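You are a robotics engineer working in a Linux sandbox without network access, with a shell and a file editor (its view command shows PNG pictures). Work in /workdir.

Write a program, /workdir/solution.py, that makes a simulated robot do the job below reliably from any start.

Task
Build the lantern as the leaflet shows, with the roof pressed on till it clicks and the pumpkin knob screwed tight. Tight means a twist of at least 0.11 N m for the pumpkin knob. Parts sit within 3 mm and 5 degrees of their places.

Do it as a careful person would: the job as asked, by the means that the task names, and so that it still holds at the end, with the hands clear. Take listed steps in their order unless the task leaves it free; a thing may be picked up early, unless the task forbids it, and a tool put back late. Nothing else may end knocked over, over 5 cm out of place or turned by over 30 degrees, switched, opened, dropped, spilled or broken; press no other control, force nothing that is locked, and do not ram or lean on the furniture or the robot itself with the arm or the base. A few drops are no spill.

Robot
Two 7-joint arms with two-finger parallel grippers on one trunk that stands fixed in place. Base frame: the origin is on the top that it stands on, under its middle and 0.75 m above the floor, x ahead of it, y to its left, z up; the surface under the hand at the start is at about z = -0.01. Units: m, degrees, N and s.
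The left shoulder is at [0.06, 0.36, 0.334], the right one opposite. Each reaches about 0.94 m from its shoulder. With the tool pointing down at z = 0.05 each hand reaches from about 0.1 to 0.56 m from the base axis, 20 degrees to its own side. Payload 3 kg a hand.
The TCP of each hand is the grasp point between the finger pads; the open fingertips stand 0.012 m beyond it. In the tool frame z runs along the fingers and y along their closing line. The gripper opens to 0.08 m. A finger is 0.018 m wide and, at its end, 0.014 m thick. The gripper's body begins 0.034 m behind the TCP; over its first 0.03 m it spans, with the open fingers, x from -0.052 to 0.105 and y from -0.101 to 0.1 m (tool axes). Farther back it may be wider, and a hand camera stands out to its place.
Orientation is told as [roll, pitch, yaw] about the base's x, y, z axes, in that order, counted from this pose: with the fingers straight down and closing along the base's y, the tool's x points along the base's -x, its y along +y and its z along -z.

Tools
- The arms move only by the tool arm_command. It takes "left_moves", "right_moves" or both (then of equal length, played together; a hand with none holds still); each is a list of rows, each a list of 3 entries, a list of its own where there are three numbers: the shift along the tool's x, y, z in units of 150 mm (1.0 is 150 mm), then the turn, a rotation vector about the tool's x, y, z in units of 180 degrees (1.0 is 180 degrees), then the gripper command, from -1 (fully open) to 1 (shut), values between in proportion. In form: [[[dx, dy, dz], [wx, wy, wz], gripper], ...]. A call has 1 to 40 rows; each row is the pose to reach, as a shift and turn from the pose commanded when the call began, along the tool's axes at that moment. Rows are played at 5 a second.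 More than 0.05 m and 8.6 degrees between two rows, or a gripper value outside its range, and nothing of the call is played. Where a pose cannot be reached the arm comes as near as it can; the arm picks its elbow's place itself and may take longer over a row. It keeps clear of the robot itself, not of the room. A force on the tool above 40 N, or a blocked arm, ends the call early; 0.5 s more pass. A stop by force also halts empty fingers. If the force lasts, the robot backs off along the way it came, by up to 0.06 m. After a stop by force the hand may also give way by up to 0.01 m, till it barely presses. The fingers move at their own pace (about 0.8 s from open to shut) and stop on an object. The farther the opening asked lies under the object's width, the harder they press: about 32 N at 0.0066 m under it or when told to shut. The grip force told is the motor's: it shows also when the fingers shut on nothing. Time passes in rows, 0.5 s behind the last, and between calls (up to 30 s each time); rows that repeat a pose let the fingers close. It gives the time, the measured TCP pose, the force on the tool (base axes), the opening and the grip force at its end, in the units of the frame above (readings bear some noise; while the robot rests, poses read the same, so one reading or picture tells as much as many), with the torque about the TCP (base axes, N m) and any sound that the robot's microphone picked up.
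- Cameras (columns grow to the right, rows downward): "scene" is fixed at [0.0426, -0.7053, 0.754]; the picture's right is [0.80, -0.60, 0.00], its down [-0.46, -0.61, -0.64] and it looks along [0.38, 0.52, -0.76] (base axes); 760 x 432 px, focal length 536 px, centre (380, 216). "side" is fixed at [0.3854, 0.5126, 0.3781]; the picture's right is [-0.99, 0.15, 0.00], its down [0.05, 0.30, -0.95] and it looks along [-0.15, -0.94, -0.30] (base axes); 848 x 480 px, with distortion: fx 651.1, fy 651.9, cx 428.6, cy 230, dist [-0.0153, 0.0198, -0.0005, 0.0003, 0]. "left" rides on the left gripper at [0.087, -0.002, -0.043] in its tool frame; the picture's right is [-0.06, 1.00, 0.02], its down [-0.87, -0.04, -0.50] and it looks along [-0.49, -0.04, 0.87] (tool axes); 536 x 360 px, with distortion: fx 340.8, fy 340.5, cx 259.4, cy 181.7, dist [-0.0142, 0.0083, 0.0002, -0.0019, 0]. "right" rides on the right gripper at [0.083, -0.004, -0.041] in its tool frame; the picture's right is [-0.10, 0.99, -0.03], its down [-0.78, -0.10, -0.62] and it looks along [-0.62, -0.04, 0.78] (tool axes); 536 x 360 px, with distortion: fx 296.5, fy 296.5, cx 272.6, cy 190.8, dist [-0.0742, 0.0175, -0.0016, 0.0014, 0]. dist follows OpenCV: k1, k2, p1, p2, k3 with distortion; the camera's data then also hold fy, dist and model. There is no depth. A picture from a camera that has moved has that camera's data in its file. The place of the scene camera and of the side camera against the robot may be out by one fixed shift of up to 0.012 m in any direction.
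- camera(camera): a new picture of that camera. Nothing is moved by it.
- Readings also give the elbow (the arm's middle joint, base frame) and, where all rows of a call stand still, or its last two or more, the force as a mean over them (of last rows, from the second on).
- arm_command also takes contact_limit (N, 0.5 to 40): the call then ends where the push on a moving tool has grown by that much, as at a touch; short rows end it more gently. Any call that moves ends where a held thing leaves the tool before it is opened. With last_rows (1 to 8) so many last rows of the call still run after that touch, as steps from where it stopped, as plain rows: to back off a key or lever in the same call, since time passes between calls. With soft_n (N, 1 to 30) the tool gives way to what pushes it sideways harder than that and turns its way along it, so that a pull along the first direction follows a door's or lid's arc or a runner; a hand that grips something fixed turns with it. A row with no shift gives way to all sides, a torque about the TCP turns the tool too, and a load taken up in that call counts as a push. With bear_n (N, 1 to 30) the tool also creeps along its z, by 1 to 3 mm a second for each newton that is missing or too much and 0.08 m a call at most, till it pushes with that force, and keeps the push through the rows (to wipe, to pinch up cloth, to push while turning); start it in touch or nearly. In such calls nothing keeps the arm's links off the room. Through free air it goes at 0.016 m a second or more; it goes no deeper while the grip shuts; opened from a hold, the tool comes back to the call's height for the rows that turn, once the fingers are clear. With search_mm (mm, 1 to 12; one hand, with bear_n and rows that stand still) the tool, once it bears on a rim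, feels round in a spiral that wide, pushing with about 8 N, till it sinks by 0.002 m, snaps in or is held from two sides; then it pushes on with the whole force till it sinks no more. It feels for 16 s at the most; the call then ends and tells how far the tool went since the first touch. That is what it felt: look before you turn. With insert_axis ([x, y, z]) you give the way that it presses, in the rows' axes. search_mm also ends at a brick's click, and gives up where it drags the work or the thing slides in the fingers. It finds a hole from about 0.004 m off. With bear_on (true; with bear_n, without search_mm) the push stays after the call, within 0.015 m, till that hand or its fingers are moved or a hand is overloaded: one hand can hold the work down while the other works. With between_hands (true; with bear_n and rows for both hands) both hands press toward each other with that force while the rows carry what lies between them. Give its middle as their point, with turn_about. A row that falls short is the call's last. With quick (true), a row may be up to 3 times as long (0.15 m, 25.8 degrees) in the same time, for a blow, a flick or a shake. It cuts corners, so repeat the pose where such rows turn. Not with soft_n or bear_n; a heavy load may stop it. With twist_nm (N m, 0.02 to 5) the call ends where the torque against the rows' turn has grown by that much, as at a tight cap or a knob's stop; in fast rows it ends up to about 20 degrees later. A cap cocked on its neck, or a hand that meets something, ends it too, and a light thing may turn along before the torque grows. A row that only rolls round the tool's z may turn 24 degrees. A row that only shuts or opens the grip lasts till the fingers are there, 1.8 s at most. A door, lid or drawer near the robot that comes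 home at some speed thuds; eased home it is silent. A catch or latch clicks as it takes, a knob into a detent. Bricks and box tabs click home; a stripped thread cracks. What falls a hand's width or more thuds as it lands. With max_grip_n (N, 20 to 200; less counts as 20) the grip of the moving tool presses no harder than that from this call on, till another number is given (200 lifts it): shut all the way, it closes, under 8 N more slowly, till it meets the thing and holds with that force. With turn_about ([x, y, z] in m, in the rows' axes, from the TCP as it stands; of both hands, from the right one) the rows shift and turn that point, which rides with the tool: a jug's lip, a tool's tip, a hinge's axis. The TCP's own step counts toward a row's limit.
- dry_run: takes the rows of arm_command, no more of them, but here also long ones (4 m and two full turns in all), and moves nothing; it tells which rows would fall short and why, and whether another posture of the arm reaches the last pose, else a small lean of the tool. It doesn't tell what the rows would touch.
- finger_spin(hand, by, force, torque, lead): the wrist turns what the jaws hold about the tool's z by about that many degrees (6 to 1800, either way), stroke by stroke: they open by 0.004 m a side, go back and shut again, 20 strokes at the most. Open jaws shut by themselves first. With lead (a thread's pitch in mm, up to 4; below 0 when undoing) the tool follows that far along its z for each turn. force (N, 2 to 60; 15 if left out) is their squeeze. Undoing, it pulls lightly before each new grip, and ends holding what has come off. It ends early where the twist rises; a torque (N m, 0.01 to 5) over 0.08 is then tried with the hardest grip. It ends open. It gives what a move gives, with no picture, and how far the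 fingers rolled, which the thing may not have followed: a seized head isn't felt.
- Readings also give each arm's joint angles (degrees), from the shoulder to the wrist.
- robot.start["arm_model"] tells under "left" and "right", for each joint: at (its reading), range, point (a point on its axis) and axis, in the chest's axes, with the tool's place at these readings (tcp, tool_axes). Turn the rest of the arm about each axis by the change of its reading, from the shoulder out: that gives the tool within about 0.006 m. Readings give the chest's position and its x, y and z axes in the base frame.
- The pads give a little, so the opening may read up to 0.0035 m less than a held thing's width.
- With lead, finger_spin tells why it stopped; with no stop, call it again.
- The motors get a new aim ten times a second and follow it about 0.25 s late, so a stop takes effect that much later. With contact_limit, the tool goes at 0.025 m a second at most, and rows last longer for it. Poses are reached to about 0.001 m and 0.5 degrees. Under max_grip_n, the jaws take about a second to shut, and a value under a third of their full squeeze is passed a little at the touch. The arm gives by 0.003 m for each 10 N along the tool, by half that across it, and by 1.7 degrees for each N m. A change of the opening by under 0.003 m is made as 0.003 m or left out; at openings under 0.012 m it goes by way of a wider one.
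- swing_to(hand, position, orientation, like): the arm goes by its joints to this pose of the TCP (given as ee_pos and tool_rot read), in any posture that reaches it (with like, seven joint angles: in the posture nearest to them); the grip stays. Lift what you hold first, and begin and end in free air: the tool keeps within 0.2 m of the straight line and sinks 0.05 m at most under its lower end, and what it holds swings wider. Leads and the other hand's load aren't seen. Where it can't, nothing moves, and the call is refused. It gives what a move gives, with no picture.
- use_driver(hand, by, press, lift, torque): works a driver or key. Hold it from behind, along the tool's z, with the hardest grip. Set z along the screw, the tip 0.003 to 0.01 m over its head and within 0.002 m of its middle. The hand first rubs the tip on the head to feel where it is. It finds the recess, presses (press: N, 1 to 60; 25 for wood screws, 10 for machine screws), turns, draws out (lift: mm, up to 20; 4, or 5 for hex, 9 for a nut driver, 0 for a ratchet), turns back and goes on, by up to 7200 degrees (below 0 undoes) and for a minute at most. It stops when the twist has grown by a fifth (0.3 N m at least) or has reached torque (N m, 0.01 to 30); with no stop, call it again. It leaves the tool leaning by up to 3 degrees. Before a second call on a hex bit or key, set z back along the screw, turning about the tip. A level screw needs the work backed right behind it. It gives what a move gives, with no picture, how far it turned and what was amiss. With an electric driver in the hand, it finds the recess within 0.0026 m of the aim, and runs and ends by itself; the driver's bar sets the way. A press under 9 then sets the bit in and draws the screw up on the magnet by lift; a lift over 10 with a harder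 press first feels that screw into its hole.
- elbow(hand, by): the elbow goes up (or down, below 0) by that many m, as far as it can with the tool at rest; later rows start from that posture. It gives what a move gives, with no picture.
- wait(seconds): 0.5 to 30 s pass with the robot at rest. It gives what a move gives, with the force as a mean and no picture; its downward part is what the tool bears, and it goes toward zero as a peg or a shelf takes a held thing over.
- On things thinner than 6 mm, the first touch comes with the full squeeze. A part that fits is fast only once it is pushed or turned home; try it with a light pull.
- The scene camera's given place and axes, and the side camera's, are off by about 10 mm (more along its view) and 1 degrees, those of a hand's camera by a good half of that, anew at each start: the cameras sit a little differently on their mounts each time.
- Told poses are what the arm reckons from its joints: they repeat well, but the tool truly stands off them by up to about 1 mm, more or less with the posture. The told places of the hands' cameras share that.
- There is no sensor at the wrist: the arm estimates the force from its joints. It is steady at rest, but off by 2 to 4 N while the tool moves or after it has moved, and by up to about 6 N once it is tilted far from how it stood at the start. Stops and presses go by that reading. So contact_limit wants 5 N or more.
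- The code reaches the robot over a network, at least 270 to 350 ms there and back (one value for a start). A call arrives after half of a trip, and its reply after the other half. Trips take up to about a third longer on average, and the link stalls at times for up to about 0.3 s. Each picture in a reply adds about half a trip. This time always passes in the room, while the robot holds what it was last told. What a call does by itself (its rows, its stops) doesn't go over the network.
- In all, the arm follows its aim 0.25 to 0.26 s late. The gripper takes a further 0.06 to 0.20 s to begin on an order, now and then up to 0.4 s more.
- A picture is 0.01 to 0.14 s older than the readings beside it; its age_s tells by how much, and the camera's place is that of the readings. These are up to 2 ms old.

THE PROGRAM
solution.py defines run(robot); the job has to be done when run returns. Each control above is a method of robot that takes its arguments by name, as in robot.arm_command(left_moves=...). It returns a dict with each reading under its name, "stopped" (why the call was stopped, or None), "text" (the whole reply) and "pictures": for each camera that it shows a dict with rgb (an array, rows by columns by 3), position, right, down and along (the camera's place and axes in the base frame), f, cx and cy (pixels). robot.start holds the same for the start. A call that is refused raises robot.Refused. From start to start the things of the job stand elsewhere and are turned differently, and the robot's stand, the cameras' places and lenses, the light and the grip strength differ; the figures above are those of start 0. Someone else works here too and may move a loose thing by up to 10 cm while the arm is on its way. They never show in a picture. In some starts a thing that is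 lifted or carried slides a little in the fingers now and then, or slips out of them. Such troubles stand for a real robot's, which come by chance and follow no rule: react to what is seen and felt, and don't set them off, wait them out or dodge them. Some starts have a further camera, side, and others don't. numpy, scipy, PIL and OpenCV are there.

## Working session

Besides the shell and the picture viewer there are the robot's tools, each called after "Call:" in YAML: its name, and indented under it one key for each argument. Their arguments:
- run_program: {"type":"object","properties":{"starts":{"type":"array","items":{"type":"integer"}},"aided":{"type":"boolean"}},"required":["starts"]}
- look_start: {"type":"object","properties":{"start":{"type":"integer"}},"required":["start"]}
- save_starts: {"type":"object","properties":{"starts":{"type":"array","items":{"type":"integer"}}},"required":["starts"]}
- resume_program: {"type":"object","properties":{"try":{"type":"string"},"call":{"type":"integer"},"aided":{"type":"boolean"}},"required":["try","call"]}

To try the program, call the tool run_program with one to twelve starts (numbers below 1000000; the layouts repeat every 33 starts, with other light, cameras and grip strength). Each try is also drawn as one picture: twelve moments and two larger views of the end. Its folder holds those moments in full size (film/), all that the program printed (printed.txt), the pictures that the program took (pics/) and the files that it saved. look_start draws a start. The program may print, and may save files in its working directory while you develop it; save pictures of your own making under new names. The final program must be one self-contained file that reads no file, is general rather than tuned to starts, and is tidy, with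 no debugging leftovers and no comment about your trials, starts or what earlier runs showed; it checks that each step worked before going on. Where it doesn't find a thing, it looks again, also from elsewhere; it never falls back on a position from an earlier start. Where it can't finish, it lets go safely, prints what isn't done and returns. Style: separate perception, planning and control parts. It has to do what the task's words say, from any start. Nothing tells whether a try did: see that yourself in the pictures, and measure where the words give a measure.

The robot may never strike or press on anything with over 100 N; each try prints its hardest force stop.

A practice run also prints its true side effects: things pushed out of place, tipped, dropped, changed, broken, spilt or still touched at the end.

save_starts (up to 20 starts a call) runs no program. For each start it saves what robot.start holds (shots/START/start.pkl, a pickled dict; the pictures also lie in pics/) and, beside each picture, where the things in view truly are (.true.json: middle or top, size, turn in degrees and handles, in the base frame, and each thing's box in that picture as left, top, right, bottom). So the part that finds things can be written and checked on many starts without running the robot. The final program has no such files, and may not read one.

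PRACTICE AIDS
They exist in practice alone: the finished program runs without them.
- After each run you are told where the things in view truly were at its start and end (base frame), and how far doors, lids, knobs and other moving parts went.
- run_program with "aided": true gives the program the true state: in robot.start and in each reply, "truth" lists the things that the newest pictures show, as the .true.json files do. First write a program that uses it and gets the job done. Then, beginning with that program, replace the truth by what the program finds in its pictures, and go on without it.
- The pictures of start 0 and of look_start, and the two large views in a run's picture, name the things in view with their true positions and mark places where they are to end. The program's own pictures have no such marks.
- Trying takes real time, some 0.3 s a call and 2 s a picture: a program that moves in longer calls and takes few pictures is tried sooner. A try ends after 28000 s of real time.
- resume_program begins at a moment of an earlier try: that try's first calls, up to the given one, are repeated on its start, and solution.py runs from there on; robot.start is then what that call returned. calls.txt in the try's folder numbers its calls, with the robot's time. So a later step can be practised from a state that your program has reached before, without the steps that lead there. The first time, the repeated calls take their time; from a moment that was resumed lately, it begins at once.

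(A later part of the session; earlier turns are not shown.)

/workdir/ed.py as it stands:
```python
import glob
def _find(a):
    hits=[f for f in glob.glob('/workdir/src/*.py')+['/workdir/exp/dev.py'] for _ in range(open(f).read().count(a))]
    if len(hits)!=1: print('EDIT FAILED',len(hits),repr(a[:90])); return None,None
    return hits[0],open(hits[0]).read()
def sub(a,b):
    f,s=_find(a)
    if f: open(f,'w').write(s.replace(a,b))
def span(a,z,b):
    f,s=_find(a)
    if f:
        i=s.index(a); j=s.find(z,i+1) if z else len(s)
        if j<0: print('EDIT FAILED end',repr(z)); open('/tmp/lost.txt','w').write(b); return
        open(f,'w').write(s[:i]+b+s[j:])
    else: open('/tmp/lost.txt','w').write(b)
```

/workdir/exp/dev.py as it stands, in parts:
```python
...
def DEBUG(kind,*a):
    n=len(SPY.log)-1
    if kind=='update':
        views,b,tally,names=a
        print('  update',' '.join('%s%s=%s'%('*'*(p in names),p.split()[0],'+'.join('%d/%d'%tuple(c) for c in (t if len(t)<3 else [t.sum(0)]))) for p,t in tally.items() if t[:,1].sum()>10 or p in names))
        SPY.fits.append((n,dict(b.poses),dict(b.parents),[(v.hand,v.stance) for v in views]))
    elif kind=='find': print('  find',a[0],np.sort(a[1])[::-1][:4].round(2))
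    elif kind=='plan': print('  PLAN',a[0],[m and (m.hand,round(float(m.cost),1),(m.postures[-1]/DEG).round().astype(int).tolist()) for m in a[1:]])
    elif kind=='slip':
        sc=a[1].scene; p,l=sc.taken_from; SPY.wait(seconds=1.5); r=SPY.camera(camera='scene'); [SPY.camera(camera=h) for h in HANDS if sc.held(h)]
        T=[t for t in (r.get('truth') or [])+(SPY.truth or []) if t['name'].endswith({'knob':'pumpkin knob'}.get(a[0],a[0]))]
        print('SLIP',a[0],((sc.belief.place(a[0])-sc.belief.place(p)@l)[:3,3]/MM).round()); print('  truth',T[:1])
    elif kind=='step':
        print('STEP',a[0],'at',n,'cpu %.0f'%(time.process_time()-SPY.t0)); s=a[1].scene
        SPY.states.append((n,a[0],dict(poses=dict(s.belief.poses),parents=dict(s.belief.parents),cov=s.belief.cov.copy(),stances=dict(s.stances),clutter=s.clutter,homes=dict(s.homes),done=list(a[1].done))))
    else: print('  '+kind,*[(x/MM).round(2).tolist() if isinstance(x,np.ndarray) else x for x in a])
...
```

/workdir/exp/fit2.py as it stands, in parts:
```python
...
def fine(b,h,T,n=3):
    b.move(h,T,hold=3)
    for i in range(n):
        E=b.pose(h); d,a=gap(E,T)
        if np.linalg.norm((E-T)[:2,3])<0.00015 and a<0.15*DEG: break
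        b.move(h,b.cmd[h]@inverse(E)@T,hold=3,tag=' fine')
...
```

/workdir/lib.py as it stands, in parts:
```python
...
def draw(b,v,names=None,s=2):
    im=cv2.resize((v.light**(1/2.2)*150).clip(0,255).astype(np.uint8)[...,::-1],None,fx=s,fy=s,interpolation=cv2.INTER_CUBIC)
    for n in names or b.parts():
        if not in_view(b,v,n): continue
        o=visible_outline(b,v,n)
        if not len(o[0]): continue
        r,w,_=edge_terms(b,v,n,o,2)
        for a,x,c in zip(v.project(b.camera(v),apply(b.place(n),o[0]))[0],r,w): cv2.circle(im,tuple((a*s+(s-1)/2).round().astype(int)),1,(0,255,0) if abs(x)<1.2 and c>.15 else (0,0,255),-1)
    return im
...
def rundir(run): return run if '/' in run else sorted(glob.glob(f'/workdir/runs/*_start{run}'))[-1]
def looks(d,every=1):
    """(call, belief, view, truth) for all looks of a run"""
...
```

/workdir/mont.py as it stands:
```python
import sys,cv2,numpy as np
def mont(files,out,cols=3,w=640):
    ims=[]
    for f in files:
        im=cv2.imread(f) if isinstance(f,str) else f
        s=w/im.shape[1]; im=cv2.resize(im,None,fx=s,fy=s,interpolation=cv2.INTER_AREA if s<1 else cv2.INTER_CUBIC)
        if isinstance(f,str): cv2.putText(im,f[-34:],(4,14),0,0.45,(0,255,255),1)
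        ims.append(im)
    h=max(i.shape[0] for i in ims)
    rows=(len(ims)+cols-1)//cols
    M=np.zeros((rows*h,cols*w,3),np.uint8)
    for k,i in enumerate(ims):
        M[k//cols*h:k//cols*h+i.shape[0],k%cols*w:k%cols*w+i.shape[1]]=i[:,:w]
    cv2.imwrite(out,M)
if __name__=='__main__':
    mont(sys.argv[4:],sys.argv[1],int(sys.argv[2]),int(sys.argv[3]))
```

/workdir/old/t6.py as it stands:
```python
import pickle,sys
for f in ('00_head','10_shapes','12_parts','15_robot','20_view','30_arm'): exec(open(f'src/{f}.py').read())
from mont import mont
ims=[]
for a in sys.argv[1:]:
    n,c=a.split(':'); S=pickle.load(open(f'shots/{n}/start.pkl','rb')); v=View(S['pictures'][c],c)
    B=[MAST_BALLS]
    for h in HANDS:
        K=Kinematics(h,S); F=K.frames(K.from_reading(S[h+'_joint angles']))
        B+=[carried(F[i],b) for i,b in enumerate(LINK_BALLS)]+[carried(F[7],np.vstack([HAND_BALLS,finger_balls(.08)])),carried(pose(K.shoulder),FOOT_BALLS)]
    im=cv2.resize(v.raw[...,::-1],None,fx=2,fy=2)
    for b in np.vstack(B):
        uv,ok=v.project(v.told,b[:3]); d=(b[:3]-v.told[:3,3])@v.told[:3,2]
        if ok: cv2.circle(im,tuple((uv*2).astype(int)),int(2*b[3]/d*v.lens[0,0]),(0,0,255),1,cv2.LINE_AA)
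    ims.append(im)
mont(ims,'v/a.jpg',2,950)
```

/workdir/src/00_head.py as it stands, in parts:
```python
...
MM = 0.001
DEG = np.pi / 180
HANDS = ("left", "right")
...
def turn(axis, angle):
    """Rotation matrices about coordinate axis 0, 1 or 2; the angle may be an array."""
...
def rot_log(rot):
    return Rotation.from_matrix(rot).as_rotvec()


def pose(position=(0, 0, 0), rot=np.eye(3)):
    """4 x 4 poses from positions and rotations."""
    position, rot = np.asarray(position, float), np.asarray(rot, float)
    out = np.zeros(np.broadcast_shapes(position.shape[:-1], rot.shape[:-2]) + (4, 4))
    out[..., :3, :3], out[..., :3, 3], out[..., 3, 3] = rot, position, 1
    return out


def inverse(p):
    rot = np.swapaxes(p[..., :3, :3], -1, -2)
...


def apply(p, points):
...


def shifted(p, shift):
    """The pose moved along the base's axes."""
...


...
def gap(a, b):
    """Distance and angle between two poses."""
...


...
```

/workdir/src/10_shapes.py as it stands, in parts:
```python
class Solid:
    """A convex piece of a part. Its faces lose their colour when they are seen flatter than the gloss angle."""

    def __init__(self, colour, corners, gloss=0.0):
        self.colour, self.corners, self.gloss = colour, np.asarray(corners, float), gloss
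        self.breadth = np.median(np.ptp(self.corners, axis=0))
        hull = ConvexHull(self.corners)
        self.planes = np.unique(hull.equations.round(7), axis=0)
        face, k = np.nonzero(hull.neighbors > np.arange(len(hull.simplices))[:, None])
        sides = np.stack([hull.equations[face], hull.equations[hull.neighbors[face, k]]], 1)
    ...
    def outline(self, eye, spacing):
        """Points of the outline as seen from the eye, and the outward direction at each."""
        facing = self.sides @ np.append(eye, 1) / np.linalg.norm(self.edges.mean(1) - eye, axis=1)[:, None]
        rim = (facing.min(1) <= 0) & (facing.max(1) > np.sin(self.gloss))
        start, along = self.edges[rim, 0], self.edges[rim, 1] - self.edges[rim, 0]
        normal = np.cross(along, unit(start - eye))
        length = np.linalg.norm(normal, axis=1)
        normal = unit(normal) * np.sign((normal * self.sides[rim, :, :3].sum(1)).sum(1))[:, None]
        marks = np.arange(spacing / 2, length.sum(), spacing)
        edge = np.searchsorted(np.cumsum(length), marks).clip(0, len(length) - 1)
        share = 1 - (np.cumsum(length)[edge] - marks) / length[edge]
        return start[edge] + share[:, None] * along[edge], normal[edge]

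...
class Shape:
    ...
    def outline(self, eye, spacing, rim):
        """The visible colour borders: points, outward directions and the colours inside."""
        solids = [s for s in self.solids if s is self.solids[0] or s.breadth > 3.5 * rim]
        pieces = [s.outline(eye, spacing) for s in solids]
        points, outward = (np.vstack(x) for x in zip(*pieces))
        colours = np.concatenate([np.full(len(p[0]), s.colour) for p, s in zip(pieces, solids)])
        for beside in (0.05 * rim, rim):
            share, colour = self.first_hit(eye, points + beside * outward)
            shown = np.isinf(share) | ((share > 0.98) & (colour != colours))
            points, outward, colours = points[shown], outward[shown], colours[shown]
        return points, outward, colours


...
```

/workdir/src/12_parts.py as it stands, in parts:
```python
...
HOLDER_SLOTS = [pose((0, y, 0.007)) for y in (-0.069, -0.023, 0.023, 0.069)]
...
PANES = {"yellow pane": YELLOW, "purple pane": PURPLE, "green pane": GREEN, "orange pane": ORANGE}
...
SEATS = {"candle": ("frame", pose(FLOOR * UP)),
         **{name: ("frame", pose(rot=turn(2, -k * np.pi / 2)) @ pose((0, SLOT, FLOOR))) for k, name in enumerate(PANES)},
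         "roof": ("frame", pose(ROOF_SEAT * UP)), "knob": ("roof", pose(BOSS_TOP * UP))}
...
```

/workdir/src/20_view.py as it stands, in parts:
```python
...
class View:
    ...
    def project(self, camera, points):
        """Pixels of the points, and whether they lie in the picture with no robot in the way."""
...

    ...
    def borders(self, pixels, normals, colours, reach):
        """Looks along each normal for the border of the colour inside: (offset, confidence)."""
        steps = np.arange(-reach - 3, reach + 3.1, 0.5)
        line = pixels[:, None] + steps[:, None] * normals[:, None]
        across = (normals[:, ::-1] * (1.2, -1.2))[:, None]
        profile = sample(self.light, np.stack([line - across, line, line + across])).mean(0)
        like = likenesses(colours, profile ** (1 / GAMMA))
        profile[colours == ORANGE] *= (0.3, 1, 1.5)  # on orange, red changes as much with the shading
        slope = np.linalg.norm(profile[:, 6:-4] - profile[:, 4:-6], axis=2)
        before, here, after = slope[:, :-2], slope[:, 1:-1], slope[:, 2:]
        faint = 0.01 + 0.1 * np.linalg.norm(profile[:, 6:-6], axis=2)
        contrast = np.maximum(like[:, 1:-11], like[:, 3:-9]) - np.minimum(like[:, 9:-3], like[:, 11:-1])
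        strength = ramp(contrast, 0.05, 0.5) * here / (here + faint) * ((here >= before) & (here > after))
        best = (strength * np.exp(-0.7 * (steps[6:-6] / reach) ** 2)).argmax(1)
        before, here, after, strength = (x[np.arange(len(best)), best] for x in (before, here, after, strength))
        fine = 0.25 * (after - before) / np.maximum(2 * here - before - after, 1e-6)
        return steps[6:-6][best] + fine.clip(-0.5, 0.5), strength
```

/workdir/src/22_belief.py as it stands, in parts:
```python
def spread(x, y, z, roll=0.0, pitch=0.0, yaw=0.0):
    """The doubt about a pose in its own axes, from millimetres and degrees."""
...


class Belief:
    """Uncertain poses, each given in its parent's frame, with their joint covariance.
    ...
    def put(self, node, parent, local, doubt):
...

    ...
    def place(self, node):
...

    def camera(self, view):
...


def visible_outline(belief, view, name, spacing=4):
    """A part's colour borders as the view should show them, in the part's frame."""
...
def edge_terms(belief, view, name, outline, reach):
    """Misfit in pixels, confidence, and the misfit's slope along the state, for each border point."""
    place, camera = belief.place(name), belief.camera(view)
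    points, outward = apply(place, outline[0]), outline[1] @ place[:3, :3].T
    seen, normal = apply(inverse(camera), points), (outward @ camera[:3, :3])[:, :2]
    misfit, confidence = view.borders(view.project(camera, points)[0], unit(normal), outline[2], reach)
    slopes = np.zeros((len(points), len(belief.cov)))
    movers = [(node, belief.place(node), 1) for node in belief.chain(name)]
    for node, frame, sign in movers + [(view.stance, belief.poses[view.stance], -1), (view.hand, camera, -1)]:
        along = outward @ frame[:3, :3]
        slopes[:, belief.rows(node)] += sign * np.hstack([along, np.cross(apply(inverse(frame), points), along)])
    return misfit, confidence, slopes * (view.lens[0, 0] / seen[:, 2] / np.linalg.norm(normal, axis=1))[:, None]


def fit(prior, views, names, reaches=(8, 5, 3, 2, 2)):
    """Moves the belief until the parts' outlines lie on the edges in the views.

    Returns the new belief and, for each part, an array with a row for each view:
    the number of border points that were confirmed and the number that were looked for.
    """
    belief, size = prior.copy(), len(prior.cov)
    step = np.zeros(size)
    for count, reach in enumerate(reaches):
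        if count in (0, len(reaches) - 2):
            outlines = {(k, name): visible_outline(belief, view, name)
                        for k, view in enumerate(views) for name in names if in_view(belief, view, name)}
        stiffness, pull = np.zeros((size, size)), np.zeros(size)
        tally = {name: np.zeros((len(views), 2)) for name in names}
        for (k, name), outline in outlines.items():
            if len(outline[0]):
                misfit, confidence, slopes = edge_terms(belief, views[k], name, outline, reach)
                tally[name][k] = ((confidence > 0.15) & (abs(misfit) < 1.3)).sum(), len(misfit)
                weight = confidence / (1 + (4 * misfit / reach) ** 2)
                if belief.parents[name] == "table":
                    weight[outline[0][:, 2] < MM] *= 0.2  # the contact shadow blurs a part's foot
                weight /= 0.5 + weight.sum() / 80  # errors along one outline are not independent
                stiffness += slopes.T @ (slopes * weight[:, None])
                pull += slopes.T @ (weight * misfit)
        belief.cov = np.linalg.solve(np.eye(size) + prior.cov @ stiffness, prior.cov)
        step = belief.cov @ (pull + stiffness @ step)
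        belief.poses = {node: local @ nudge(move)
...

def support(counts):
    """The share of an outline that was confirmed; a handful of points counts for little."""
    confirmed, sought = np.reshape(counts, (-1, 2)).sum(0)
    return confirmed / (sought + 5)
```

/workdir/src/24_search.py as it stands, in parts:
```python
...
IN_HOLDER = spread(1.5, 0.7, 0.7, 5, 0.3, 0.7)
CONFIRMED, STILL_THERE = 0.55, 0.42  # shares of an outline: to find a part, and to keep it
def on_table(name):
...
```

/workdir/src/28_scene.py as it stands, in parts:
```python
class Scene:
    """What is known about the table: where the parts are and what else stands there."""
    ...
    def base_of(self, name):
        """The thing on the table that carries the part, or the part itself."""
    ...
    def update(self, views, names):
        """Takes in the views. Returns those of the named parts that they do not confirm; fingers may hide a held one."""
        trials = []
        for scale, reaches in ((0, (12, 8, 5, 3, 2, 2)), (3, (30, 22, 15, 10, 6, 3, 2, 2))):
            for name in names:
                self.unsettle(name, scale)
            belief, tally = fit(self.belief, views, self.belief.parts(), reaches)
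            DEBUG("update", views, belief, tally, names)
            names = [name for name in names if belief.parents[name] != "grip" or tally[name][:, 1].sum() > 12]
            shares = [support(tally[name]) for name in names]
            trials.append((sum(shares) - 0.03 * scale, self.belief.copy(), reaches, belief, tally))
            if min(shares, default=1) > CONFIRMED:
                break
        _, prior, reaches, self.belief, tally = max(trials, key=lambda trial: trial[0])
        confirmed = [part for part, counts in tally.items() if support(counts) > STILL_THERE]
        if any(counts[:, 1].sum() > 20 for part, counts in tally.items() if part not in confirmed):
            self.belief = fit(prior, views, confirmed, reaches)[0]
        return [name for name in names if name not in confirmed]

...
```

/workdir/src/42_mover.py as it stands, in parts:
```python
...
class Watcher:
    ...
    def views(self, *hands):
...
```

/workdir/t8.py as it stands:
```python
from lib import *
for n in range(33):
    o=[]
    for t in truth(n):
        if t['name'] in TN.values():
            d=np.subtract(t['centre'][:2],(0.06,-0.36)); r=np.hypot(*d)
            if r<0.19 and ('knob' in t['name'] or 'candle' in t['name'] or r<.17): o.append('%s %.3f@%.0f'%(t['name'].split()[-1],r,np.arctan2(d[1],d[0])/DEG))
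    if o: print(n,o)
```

View /workdir/v/a.png

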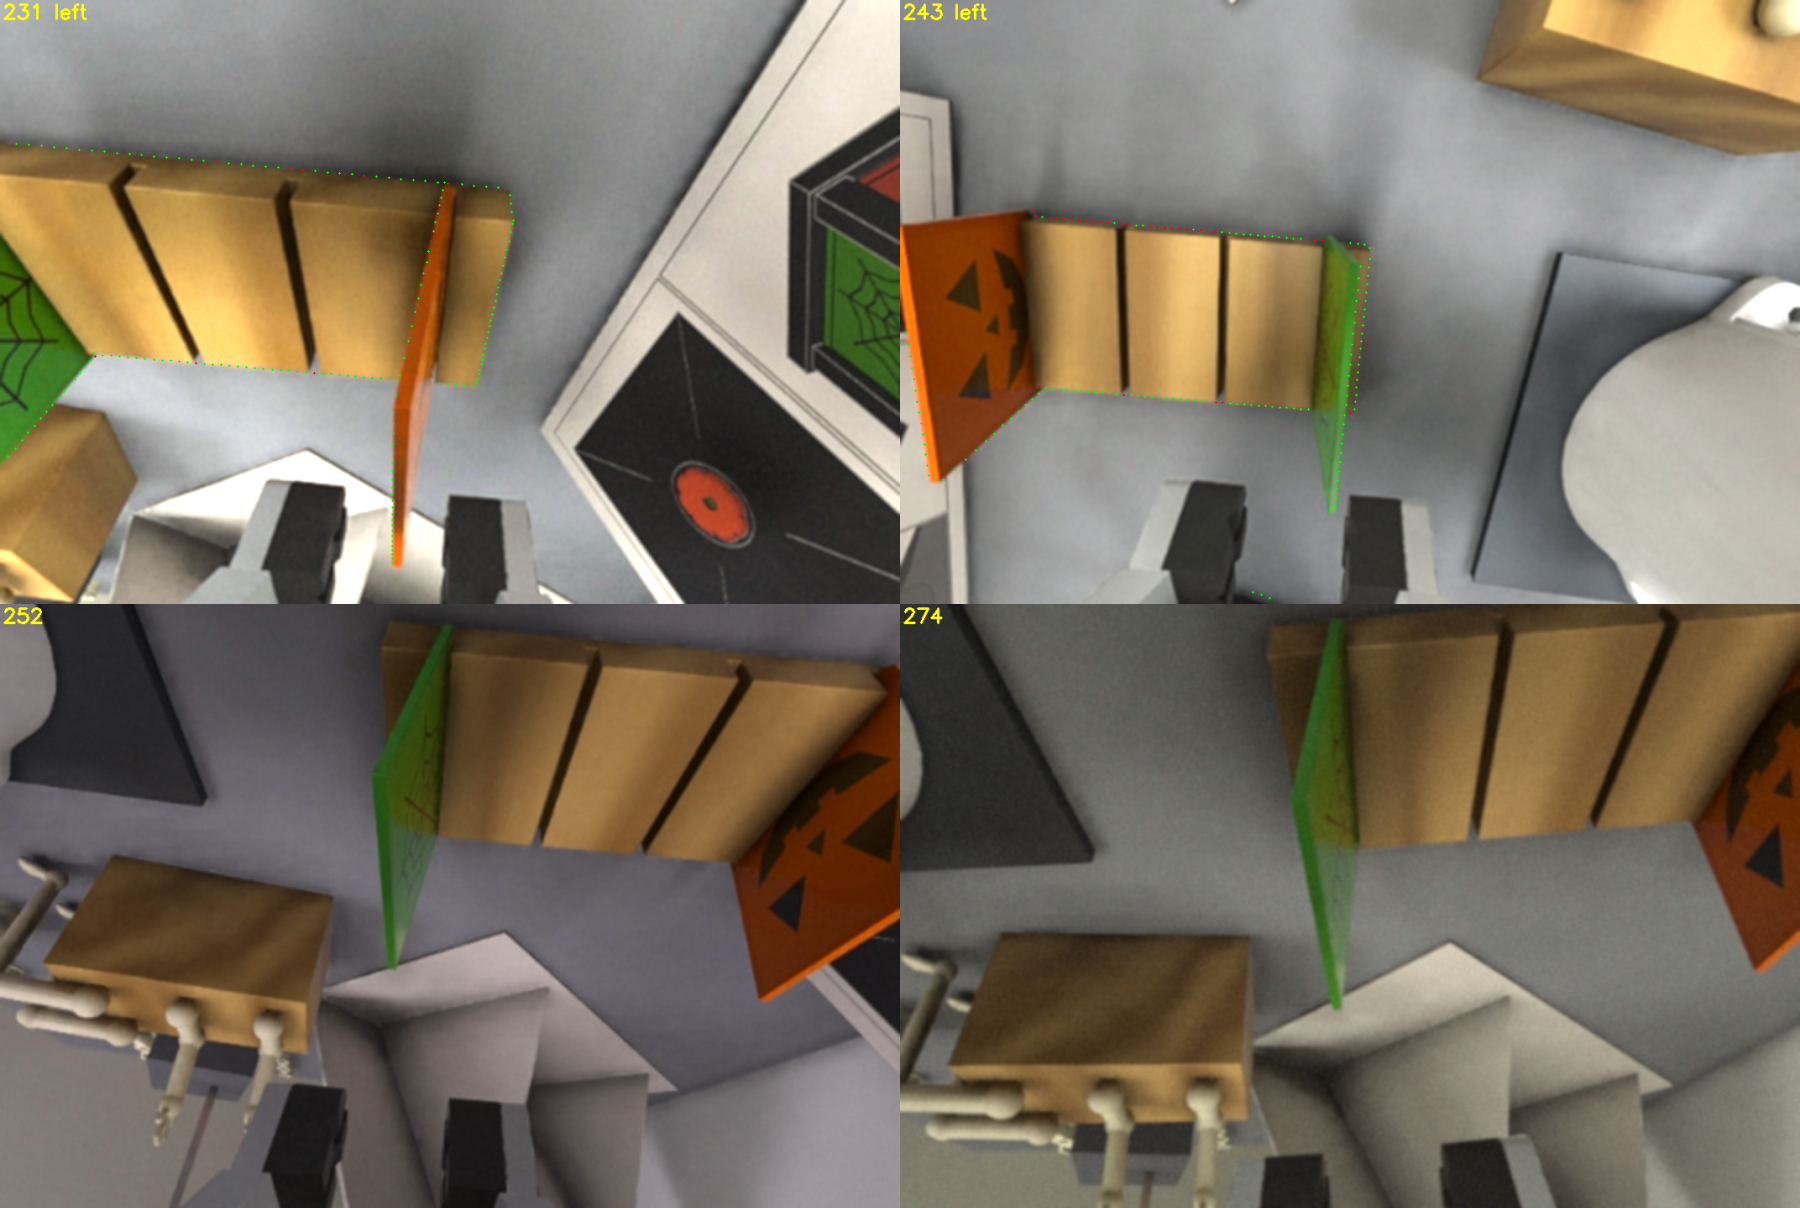

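```bash
cd /workdir && cat t5lib.py why.py top.py p5 t5.py | cut -c1-260
```

```text
import lib; from lib import *
ON_TABLE=on_table("frame")
def truth_scene(n):
    S=pickle.load(open(f'shots/{n}/start.pkl','rb')); T=truth(n); D={t['name']:t for t in T}
    sc=Scene(); z=D['lantern frame']['foot_top_z'][0]; b=sc.belief; b.poses['table']=pose((0,0,z))
    for k,v in TN.items():
        if v in D: b.put(k,'table',upright(*D[v]['centre'][:2],.007*(k in PANES),D[v]['yaw']*DEG),ON_TABLE)
    pp=np.array([b.poses[k][:3,3] for k in PANES]); b.put('holder','table',upright(*pp.mean(0)[:2],0,yaw_of(b.poses['green pane'])),ON_TABLE)
    for k in PANES:
        l=inverse(b.poses['holder'])@b.poses[k]; b.put(k,'holder',min(HOLDER_SLOTS,key=lambda s:abs(s[1,3]-l[1,3])),ON_TABLE)
    sc.homes={k:b.place(k)[:3,3] for k in('frame','holder')}
    P=[]
    for t in T:
        if t['name'] in TN.values(): continue
        s=np.array(t['size'])/2; X=upright(*t['centre'][:2],z,t['yaw']*DEG)
        if 'leaflet' in t['name']: P.append(apply(X,[(x,-.0965-.004+h*.577,h) for x in np.arange(-.215,.215,.008) for h in np.arange(0,.28,.007)]))
        else: P.append(apply(X,block(0,(-s[0],s[0]),(-s[1],s[1]),(0,min(.165,2*(t['foot_top_z'][1]-z)))).skin(.008)))
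    sc.clutter=np.vstack(P)
    return Planner({h:Arm(h,S) for h in HANDS},sc)
def desc(m):
    return '%s%.1f'%(m.hand[0].upper(),m.cost)+''.join(' %s%.0f'%(k,v) for k,v,e in(('t',np.arcsin(m.grasp[2,0])/DEG,1),('r',np.arcsin(m.grasp[2,1])/DEG,1),('s',m.grasp[0,3]/MM,9),('q',m.postures[-1,4]/DEG,30)) if abs(v)>e)
def seat(name,first=0):
    if name in PANES: return pose(rot=turn(2,(first-list(PANES).index(name))*np.pi/2))@pose((0,SLOT,FLOOR))
    return pose((0,0,{'candle':FLOOR,'roof':ROOF_SEAT,'knob':ROOF_SEAT+BOSS_TOP}[name]))
from t5lib import *
pl=truth_scene(int(sys.argv[1])); name=sys.argv[2]; src=pl.scene.belief.place(name); c,H=grasps(name); T=(src@H).reshape(-1,4,4); Hh=H.reshape(-1,4,4)
for k in SEATS:
    if k==name: break
    pl.scene.belief.put(k,*SEATS[k],ON_TABLE)
if len(sys.argv)>3: T=(pl.scene.seat(name)@H).reshape(-1,4,4)
for h in HANDS:
    sp=pl.space(h,HANDLING[name].opening,without=[name]); room=sp.hand_room(T); ok=np.flatnonzero(room>-.002); print(h,len(ok),(room>.002).sum()); out=[]
    for k in ok[np.argsort(-room[ok])][:150]:
        i,q=sp.arm.solve(T[k][None],2*DEG)
        if not len(q): continue
        q=q[np.isfinite(sp.awkwardness(q))]
        if not len(q): continue
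        ar=sp.arm_room(q); j=ar.argmax(); balls=sp.arm.balls(q[j]); g=Hh[k]
        parts=[sp.gaps(balls[7:26]).min(),between(balls[:26],sp.fixed),between(balls[15:26],np.vstack([sp.arm.foot,sp.keep_out])),between(balls[20:],balls[:7])]
        tr=sp.hand_room(np.array([backed(T[k],APPROACH),backed(T[k],NEAR),shifted(T[k],HOP*UP)]))
        out.append((min(room[k]-.002,ar[j]-.012,tr.min()-.002),'tilt %.0f yaw %.0f room %.1f %s arm %.1f'%(np.arcsin(g[2,0])/DEG,yaw_of(T[k])/DEG,room[k]/MM,(tr/MM).round(),ar[j]/MM),(np.array(parts)/MM).round(),(q[j]/DEG).round()))
    for o in sorted(out,key=lambda o:-o[0])[:4]: print('  ',*o[1:])
from t5lib import *
def top(pl,balls=None,s=600):
    im=np.full((int(.85*s),int(1.0*s),3),255,np.uint8); px=lambda p:(int((.2-p[1])*s),int((.7-p[0])*s))
    for p in np.vstack([pl.scene.clutter,POLE_FOOT.skin,pl.arms['right'].plate]): cv2.circle(im,px(p),1,(int(200-p[2]*600),)*3,-1)
    col={'frame':(0,0,0),'roof':(90,40,0),'candle':(120,200,220),'knob':(0,100,255),'holder':(90,150,200),'yellow pane':(0,220,220),'purple pane':(200,0,150),'green pane':(0,180,0),'orange pane':(0,60,255)}
    for k in sorted(pl.scene.belief.parts(),key=lambda k:k in PANES):
        for p in apply(pl.scene.belief.place(k),SHAPES[k].skin): cv2.circle(im,px(p),1,col[k],-1)
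    cv2.circle(im,px((.06,-.36)),int(.06*s),(0,0,0))
    for b in ([] if balls is None else balls): cv2.circle(im,px(b),int(b[3]*s),(255,0,0))
    return im
if __name__=='__main__': mont([top(truth_scene(int(n))) for n in sys.argv[1:]],'v/a.png',3,600)
#!/bin/bash
echo $@ | tr ' ' '\n' | xargs -P2 -I{} sh -c 'python3 t5.py {} > /tmp/p5_{}.txt 2>&1'; for n in $@; do cat /tmp/p5_$n.txt; done
from t5lib import *
for n in map(int,sys.argv[1:]):
    pl=truth_scene(n); sc=pl.scene; b=sc.belief; t=time.time(); out=[]
    for name in SEATS:
        o=''; m=pl.shove(name)
        if m:
            c=b.parents[m.name]; s=m.place[:3,3]-b.place(m.name)[:3,3]; b.poses[c]=shifted(b.poses[c],s); o+='SHOVE %s by %s %s %s; '%(c,m.name,(s[:2]/MM).round(),desc(m))
        m=pl.transfer(name,b.place(name),sc.seat(name))
        if price(m)>4 and name not in PANES:
            r=pl.relay(name)
            if price(r)+1<price(m): o+=desc(r)+'>>'; b.put(name,None,r.place,ON_TABLE); m=pl.transfer(name,b.place(name),sc.seat(name))
        out.append(o+(desc(m) if m else 'NONE')); b.put(name,*SEATS[name],ON_TABLE)
    print(n,'%.0fs'%(time.time()-t),' | '.join(out),flush=True)
```

```bash
cd /workdir && cp -r src old/src_025 && python3 - <<'E'
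from ed import *
sub('''Its faces lose their colour when they are seen flatter than the gloss angle."""''','''Its faces across y lose their colour when seen flatter than the gloss angle."""''')
sub('''        rim = (facing.min(1) <= 0) & (facing.max(1) > np.sin(self.gloss))
''','''        shown = facing > np.sin(self.gloss) * abs(self.sides[..., 1])
        rim = shown.sum(1) == 1
''')
sub('''np.sign((normal * self.sides[rim, :, :3].sum(1)).sum(1))[:, None]''','''np.sign((normal * self.sides[rim][~shown[rim], :3]).sum(1))[:, None]''')
sub('''        for beside in (0.05 * rim, rim):
''','''        for beside in (0.05 * rim, rim) * (len(self.solids) > 1):
''')
sub('''        """Looks along each normal for the border of the colour inside: (offset, confidence)."""''',
'''        """Looks along each normal for the border of a colour: (offset, confidence, whether the colour is inside)."""''')
sub('''+ fine.clip(-0.5, 0.5), strength
''','''+ fine.clip(-0.5, 0.5), strength, like[:, 2 * reach] > 0.5
''')
sub('''    """Misfit in pixels, confidence, and the misfit's slope along the state, for each border point."""''',
'''    """What the view shows at each border point, and the slope of its misfit in pixels along the state."""''')
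sub('''    misfit, confidence = view.borders(''','''    borders = view.borders(''')
sub('''    return misfit, confidence, slopes * (view''','''    return *borders, slopes * (view''')
sub('''    Returns the new belief and, for each part, an array with a row for each view:
    the number of border points that were confirmed and the number that were looked for.
''','''    Returns the new belief and, for each part, an array with a row for each view: the numbers of
    border points that were confirmed, that were looked for, and that showed the colour but no edge.
''')
sub('np.zeros((len(views), 2))','np.zeros((len(views), 3))')
sub('''                misfit, confidence, slopes = edge_terms(belief, views[k], name, outline, reach)
                tally[name][k] = ((confidence > 0.15) & (abs(misfit) < 1.3)).sum(), len(misfit)
''','''                misfit, confidence, filled, slopes = edge_terms(belief, views[k], name, outline, reach)
                met = (confidence > 0.15) & (abs(misfit) < 1.3)
                tally[name][k] = met.sum(), len(met), (filled & ~met).sum()
''')
span('def support(counts):','\n\n\n','''def support(counts, excuse=0.0):
    """The share of an outline that was confirmed; a handful of points counts for little.

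    Shadow, gloss or a backdrop of the same colour can hide an edge: that much of such points is excused.
    """
    confirmed, sought, edgeless = np.reshape(counts, (-1, 3)).sum(0)
    return confirmed / (sought - excuse * edgeless + 5)''')
sub('if support(counts) > STILL_THERE]','if support(counts, 0.7) > STILL_THERE]')
sub('''names = [name for name in names if belief.parents[name] != "grip" or tally''','''names = [name for name in names if belief.parents[name] == "table" or tally''')
sub('''that they do not confirm; fingers may hide a held one."""''','''that they do not confirm, unless hidden."""''')
sub("'%d/%d'%tuple(c)","'%d/%d~%d'%tuple(c)")
E
sed -i 's/r,w,_=edge_terms/r,w,_,_=edge_terms/' lib.py; grep -n "edge_terms" *.py | head; ls runs | tail -3; cat t6.py t7.py t8.py | cut -c1-220 | head -50
```

```text
lib.py:42:        r,w,_,_=edge_terms(b,v,n,o,2)
solution.py:654:def edge_terms(belief, view, name, outline, reach):
solution.py:684:                misfit, confidence, slopes = edge_terms(belief, views[k], name, outline, reach)
025_start6
025_start8
025_start9
from lib import *
ims=[]
for run in ('125','103'):
    L=load(run); rig,sc,V,T=views_of(L)
    for v in V:
        cam=sc.belief.camera(v); loc=apply(inverse(cam),np.array([0,0,.08])); px=loc[:2]/loc[2]*v.lens[0,0]+v.lens[:2,2]
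        if loc[2]>0 and 40<px[0]<500 and 20<px[1]<340:
            im=draw(sc.belief,v,[],2)
            for b in MAST[:10]:
                l=apply(inverse(cam),b[:3]); p=(l[:2]/l[2]*v.lens[0,0]+v.lens[:2,2])*2
                cv2.circle(im,tuple(p.astype(int)),int(2*b[3]/l[2]*v.lens[0,0]),(0,0,255),1)
            im=np.pad(im,((200,200),(200,200),(0,0))); x,y=(px*2).astype(int)
            ims.append(im[y:y+400,x:x+400])
for n in range(33):
    S=pickle.load(open(f'shots/{n}/start.pkl','rb'))
    for c in('scene','side'):
        p=S['pictures'].get(c)
        if p is None: continue
        cam=camera_pose(p); l=apply(inverse(cam),np.array([0,0,.08])); px=l[:2]/l[2]*p['f']+(p['cx'],p['cy'])
        if l[2]>0 and 30<px[0]<p['rgb'].shape[1]-30 and 30<px[1]<p['rgb'].shape[0]-30 and p['position'][0]>.3:
            s=l[2]/p['f']/.0007; im=cv2.resize(p['rgb'][...,::-1],None,fx=s,fy=s,interpolation=cv2.INTER_CUBIC)
            for b in MAST[:10]:
                l=apply(inverse(cam),b[:3]); q=(l[:2]/l[2]*p['f']+(p['cx'],p['cy']))*s
                cv2.circle(im,tuple(q.astype(int)),int(s*b[3]/l[2]*p['f']),(0,0,255),1)
            im=np.pad(im,((200,200),(200,200),(0,0))); x,y=(px*s).astype(int); im=im[y:y+400,x:x+400].copy(); cv2.putText(im,f'{n}{c}',(3,16),0,.6,(0,255,0))
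            ims.append(im)
print(len(ims)); mont(ims[:16],'v/a.png',4,400)
from lib import *
import re
d=sorted(glob.glob('runs/*/dry.pkl'))[-1]; D=pickle.load(open(d,'rb')); S=pickle.load(open('shots/0/start.pkl','rb')); A={h:Arm(h,S) for h in HANDS}
R={}
for tag,h,P,text,Q in D:
    m=re.search(r'\(row (\d+): ([^;]*); short by ([\d.]+)',text)
    if not m: R.setdefault((tag,'ok'),[]).append(0); continue
    k=int(m[1])-1; why=m[2]
    if k==0: R.setdefault((tag,'first '+why[:22]),[]).append(0); continue
    T=shifted(P[k],unit(P[0][:3,3]-P[k][:3,3])*float(m[3]))
    o=other(h); F={'foot':np.vstack([A[o].foot,A[o].balls(Q[o])]),'mast':MAST,'own':A[h].foot,'hand':A[o].balls(Q[o],A[o].gripper(.08))}[tag]
    B=carried(T,A[h].gripper(.04)); g=[between(b[None],F) for b in B]; j=np.argmin(g)
    R.setdefault((tag,why[:34] if 'meet' in why else 'joint'),[]).append((round(min(g)*1e3),tuple(int(x) for x in (A[h].gripper(.04)[j,:3]*1e3).round()),int(T[2,3]*1e3)))
for k,v in R.items(): print(k,len(v),' '.join(str(x).replace(' ','') for x in sorted(v)) if 'meet' in k[1] and 'first' not in k[1] else '')
print('----')
from scipy.optimize import least_squares
BB=[]
for tag,h,P,text,Q in D:
    m=re.search(r'\(row (\d+): ([^;]*); short by ([\d.]+)',text)
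    if m and int(m[1])>1 and 'body' in m[2] and tag in('foot','own'):
        k=int(m[1])-1; T=shifted(P[k],unit(P[0][:3,3]-P[k][:3,3])*float(m[3])-(.06,-.36,0)); BB.append(carried(T,A[h].gripper(.04)))
BB=np.array(BB)
def f(x,cam=True):
```

```bash
cd /workdir && cat > t9.py <<'E'
"""t9.py START... : re-run the named looks with true and displaced priors"""
from lib import *
import re
rng=np.random.default_rng(0)
def scene_of(b):
    sc=Scene(); sc.belief=Belief()
    for k,p in b.poses.items():
        par=b.parents[k]
        d=(spread(0,0,.3) if k=='table' else spread(.3,.3,.3,.05,.05,.05) if k in HANDS else Scene.STANCE if isinstance(k,int) else Scene.GRIP if k=='grip' else np.zeros(6) if par=='grip' else .1*on_table(k) if par=='table' else IN_HOLDER if par=='holder' else Scene.SEATED)
        if par=='frame' and k in PANES: p=SEATS[k][1]
        if par=='holder': p=min(HOLDER_SLOTS,key=lambda s:abs(s[1,3]-p[1,3]))@pose(rot=turn(0,.7*rot_log(p[:3,:3])[0]))
        sc.belief.put(k,par,p,d)
    return sc
for s in sys.argv[1:]:
    d=rundir(s); named={}; n=0
    for l in open(d+'/printed.txt'):
        if m:=re.match(r'  #(\d+)',l): n=int(m[1])
        if l.startswith('  update') and n not in named: named[n]=[x+' pane'*(x+' pane' in PANES) for x in re.findall(r'\*(\w+)=',l)]
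    G={}
    for k,b,v,t in looks(d): G.setdefault(id(b) if 0 else (k if k in named else k+1),[]).append((b,v))
    pos=[]; neg=[]
    for n,g in G.items():
        b=g[0][0]; V=[v for _,v in g]; names=[x for x in named.get(n,[]) if b.parents[x]!='grip']
        if not names or ('grip' in b.poses and n%3): continue
        sc=scene_of(b); last={}
        import lib; lib.DEBUG=lambda kind,*a: last.update(t=a[2])
        miss=sc.update(V,names); x=names[0]; t=last['t'][x].sum(0)
        pos.append((round(support(t,.7),2),n,x.split()[0],int(t[1]))+((round(sc.belief.poses[x][2,3]/MM-14,1),) if x in PANES and b.parents[x]=='frame' else ())+('MISS',)*bool(miss))
        sc=scene_of(b); base=sc.base_of(x); r=rng.uniform(.005,.06); sc.belief.poses[base]=shifted(sc.belief.poses[base],turn(2,rng.uniform(0,7))@(r,0,0))
        miss=sc.update(V,names); e=gap(sc.belief.place(x),b.place(x))[0]
        if not miss and e>.002: neg.append((n,x,round(r/MM),round(e/MM),last['t'][x].sum(0).tolist()))
    print(s,len(pos),'low',sorted(pos)[:4],'seated',[p for p in pos if len(p)>4],'\n   false accepts',neg,flush=True)
E
(python3 t9.py 0 3 4 6 > /tmp/a.txt 2>&1 & python3 t9.py 8 9 11 12 13 > /tmp/b.txt 2>&1; wait); cat /tmp/a.txt /tmp/b.txt | sed 's/np.float64//g' | cut -c1-600
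```

```text
0 46 low [((0.47), 193, 'yellow', 76, (-0.2)), ((0.53), 181, 'yellow', 101, (0.2)), ((0.56), 246, 'yellow', 102, (0.1)), ((0.62), 401, 'roof', 318)] seated [((0.53), 181, 'yellow', 101, (0.2)), ((0.47), 193, 'yellow', 76, (-0.2)), ((0.85), 197, 'yellow', 47, (-1.8)), ((0.56), 246, 'yellow', 102, (0.1)), ((0.93), 289, 'purple', 79, (0.1)), ((0.89), 336, 'green', 60, (-0.0)), ((0.93), 385, 'orange', 101, (-0.7))] 
   false accepts [(254, 'purple pane', 36, 36, [74.0, 140.0, 19.0]), (289, 'purple pane', 17, 17, [77.0, 90.0, 1.0]), (293, 'green pane', 10, 4, [108.0, 109.0, 0.0]), (401, 'roof', 40, 33, [99.0, 256.0, 118.0]), (434, 'roof', 57, 57, [49.0, 196.0, 132.0]), (447, 'roof', 47, 49, [59.0, 198.0, 100.0]), (467, 'roof', 44, 33, [97.0, 255.0, 120.0])]
3 25 low [((0.66), 135, 'yellow', 86), ((0.71), 243, 'green', 65), ((0.73), 112, 'yellow', 88), ((0.73), 116, 'yellow', 102)] seated [((0.77), 167, 'yellow', 52, (-1.9)), ((0.77), 222, 'purple', 88, (-0.1))] 
   false accepts [(72, 'candle', 6, 2, [66.0, 92.0, 20.0]), (112, 'yellow pane', 31, 32, [47.0, 91.0, 37.0]), (153, 'frame', 7, 2, [280.0, 358.0, 70.0]), (243, 'green pane', 37, 29, [41.0, 67.0, 18.0])]
4 16 low [((0.42), 196, 'yellow', 39, (-0.1)), ((0.5), 183, 'yellow', 39, (-0.1)), ((0.5), 226, 'yellow', 40, (0.0), 'MISS'), ((0.53), 206, 'yellow', 39, (-0.1))] seated [((0.74), 177, 'yellow', 78, (-3.0)), ((0.5), 183, 'yellow', 39, (-0.1)), ((0.42), 196, 'yellow', 39, (-0.1)), ((0.53), 206, 'yellow', 39, (-0.1)), ((0.55), 216, 'yellow', 40, (-0.2)), ((0.5), 226, 'yellow', 40, (0.0), 'MISS')] 
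   false accepts [(120, 'yellow pane', 9, 5, [78.0, 98.0, 20.0]), (124, 'yellow pane', 20, 5, [39.0, 111.0, 46.0])]
6 41 low [((0.0), 392, 'knob', 55, 'MISS'), ((0.73), 297, 'orange', 110), ((0.77), 143, 'yellow', 111), ((0.77), 293, 'orange', 85)] seated [((0.87), 192, 'yellow', 78, (0.2)), ((0.83), 233, 'purple', 80, (-0.4)), ((0.92), 289, 'green', 95, (-0.2)), ((0.85), 333, 'orange', 94, (-0.2)), ((0.0), 392, 'knob', 55, 'MISS')] 
   false accepts [(139, 'yellow pane', 27, 26, [30.0, 79.0, 48.0]), (200, 'purple pane', 23, 23, [78.0, 109.0, 7.0]), (297, 'orange pane', 55, 55, [53.0, 89.0, 0.0]), (315, 'frame', 9, 3, [203.0, 314.0, 79.0]), (450, 'roof', 9, 2, [209.0, 315.0, 106.0])]
8 34 low [((0.34), 111, 'yellow', 109, 'MISS'), ((0.61), 155, 'yellow', 97, (-2.2)), ((0.67), 254, 'orange', 109), ((0.76), 107, 'yellow', 102)] seated [((0.34), 111, 'yellow', 109, 'MISS'), ((0.61), 155, 'yellow', 97, (-2.2)), ((0.93), 201, 'purple', 76, (-0.6)), ((0.85), 246, 'green', 68, (0.3)), ((0.87), 288, 'orange', 94, (-1.2))] 
   false accepts [(74, 'candle', 7, 4, [75.0, 131.0, 31.0]), (163, 'purple pane', 7, 2, [105.0, 109.0, 0.0]), (206, 'green pane', 43, 42, [45.0, 94.0, 20.0]), (246, 'green pane', 32, 31, [45.0, 83.0, 9.0]), (301, 'roof', 10, 6, [156.0, 211.0, 53.0])]
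9 38 low [((0.55), 336, 'frame', 77), ((0.7), 391, 'knob', 67), ((0.78), 333, 'frame', 71), ((0.8), 118, 'yellow', 110)] seated [((0.95), 166, 'yellow', 100, (0.0)), ((0.91), 227, 'purple', 68, (-0.8)), ((0.93), 267, 'green', 67, (-0.2)), ((0.91), 316, 'orange', 67, (-0.1))] 
   false accepts [(171, 'purple pane', 11, 8, [72.0, 96.0, 18.0]), (189, 'frame', 6, 2, [372.0, 412.0, 38.0]), (267, 'green pane', 7, 3, [68.0, 69.0, 1.0]), (417, 'roof', 50, 50, [101.0, 296.0, 117.0])]
11 36 low [((0.74), 274, 'green', 67, (-1.5)), ((0.77), 173, 'yellow', 93, (-2.3)), ((0.78), 74, 'candle', 130), ((0.79), 224, 'purple', 84, (-0.5))] seated [((0.77), 173, 'yellow', 93, (-2.3)), ((0.79), 224, 'purple', 84, (-0.5)), ((0.74), 274, 'green', 67, (-1.5)), ((0.84), 320, 'orange', 101, (-0.2))] 
   false accepts [(74, 'candle', 7, 3, [74.0, 129.0, 22.0]), (120, 'yellow pane', 20, 20, [72.0, 98.0, 9.0]), (232, 'green pane', 56, 55, [21.0, 63.0, 41.0]), (306, 'frame', 16, 2, [126.0, 313.0, 100.0]), (332, 'roof', 5, 3, [235.0, 308.0, 42.0]), (370, 'roof', 42, 42, [86.0, 285.0, 122.0]), (420, 'roof', 8, 3, [286.0, 360.0, 64.0]), (672, 'knob', 10, 3, [74.0, 84.0, 8.0])]
12 16 low [((0.0), 72, 'candle', 95, 'MISS'), ((0.78), 138, 'yellow', 104), ((0.78), 142, 'yellow', 125), ((0.86), 120, 'frame', 533)] seated [((0.0), 72, 'candle', 95, 'MISS'), ((0.94), 185, 'yellow', 89, (-0.6)), ((0.91), 236, 'purple', 48, (-0.1))] 
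   false accepts [(171, 'frame', 10, 3, [356.0, 468.0, 100.0])]
13 40 low [((0.62), 161, 'yellow', 93, (-1.8)), ((0.74), 277, 'orange', 75), ((0.78), 265, 'green', 112, (-0.4)), ((0.8), 408, 'knob', 73)] seated [((0.62), 161, 'yellow', 93, (-1.8)), ((0.81), 210, 'purple', 114, (-0.0)), ((0.78), 265, 'green', 112, (-0.4)), ((0.82), 329, 'orange', 94, (-0.2))] 
   false accepts [(72, 'candle', 9, 3, [102.0, 108.0, 6.0]), (161, 'yellow pane', 35, 33, [43.0, 102.0, 17.0]), (255, 'frame', 21, 6, [121.0, 306.0, 118.0]), (265, 'green pane', 36, 35, [51.0, 106.0, 34.0]), (273, 'orange pane', 27, 21, [22.0, 42.0, 0.0]), (336, 'roof', 7, 4, [202.0, 208.0, 6.0]), (340, 'roof', 36, 18, [79.0, 239.0, 87.0])]
```

```bash
cd /workdir && cat > t10.py <<'E'
"""t10.py START n name ... : re-fit one look and draw the part zoomed"""
import sys; A=sys.argv[1:]; sys.argv=sys.argv[:1]
from t9 import *
ims=[]
for s,n,x in zip(*[iter(A)]*3):
    n=int(n); x+=' pane'*(x+' pane' in PANES)
    g=[(b,v) for k,b,v,t in looks(rundir(s)) if k in(n,n-1)]; sc=scene_of(g[0][0]); V=[v for _,v in g]; print(sc.update(V,[x])); b=sc.belief
    p=b.poses[x] if b.parents[x]!='frame' else inverse(SEATS[x][1])@b.poses[x]; print(p[:3,3]/MM,rot_log(p[:3,:3])/DEG)
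    for v in V:
        im=cv2.resize((v.light**(1/2.2)*130).clip(0,255).astype(np.uint8)[...,::-1],None,fx=4,fy=4,interpolation=cv2.INTER_CUBIC)
        o=visible_outline(b,v,x); r,w,f,_=edge_terms(b,v,x,o,2); P=v.project(b.camera(v),apply(b.place(x),o[0]))[0]*4+1.5
        for a,e,c,ff in zip(P,r,w,f): cv2.circle(im,tuple(a.round().astype(int)),2,(0,255,0) if abs(e)<1.3 and c>.15 else (255,0,0) if ff else (0,0,255),-1)
        lo,hi=(P.min(0)-50).clip(0).astype(int),(P.max(0)+50).astype(int); ims.append(im[lo[1]:hi[1],lo[0]:hi[0]])
H=max(i.shape[0] for i in ims); cv2.imwrite('v/a.png',np.hstack([np.pad(i,((0,H-i.shape[0]),(0,4),(0,0))) for i in ims]))
E
python3 t10.py 4 177 yellow 8 111 yellow 11 173 yellow 0 181 yellow
```

```text
[]
[ 0.      0.0286 -2.9714] [-0.0874 -0.1357 -0.054 ]
['yellow pane']
[ 0. 23.  7.] [-6.0034  0.      0.    ]
[]
[ 0.      0.5617 -2.3148] [-1.4643 -0.72   -0.2755]
[]
[0.0853 0.0453 0.1808] [-0.1139  0.0152  0.2076]
```

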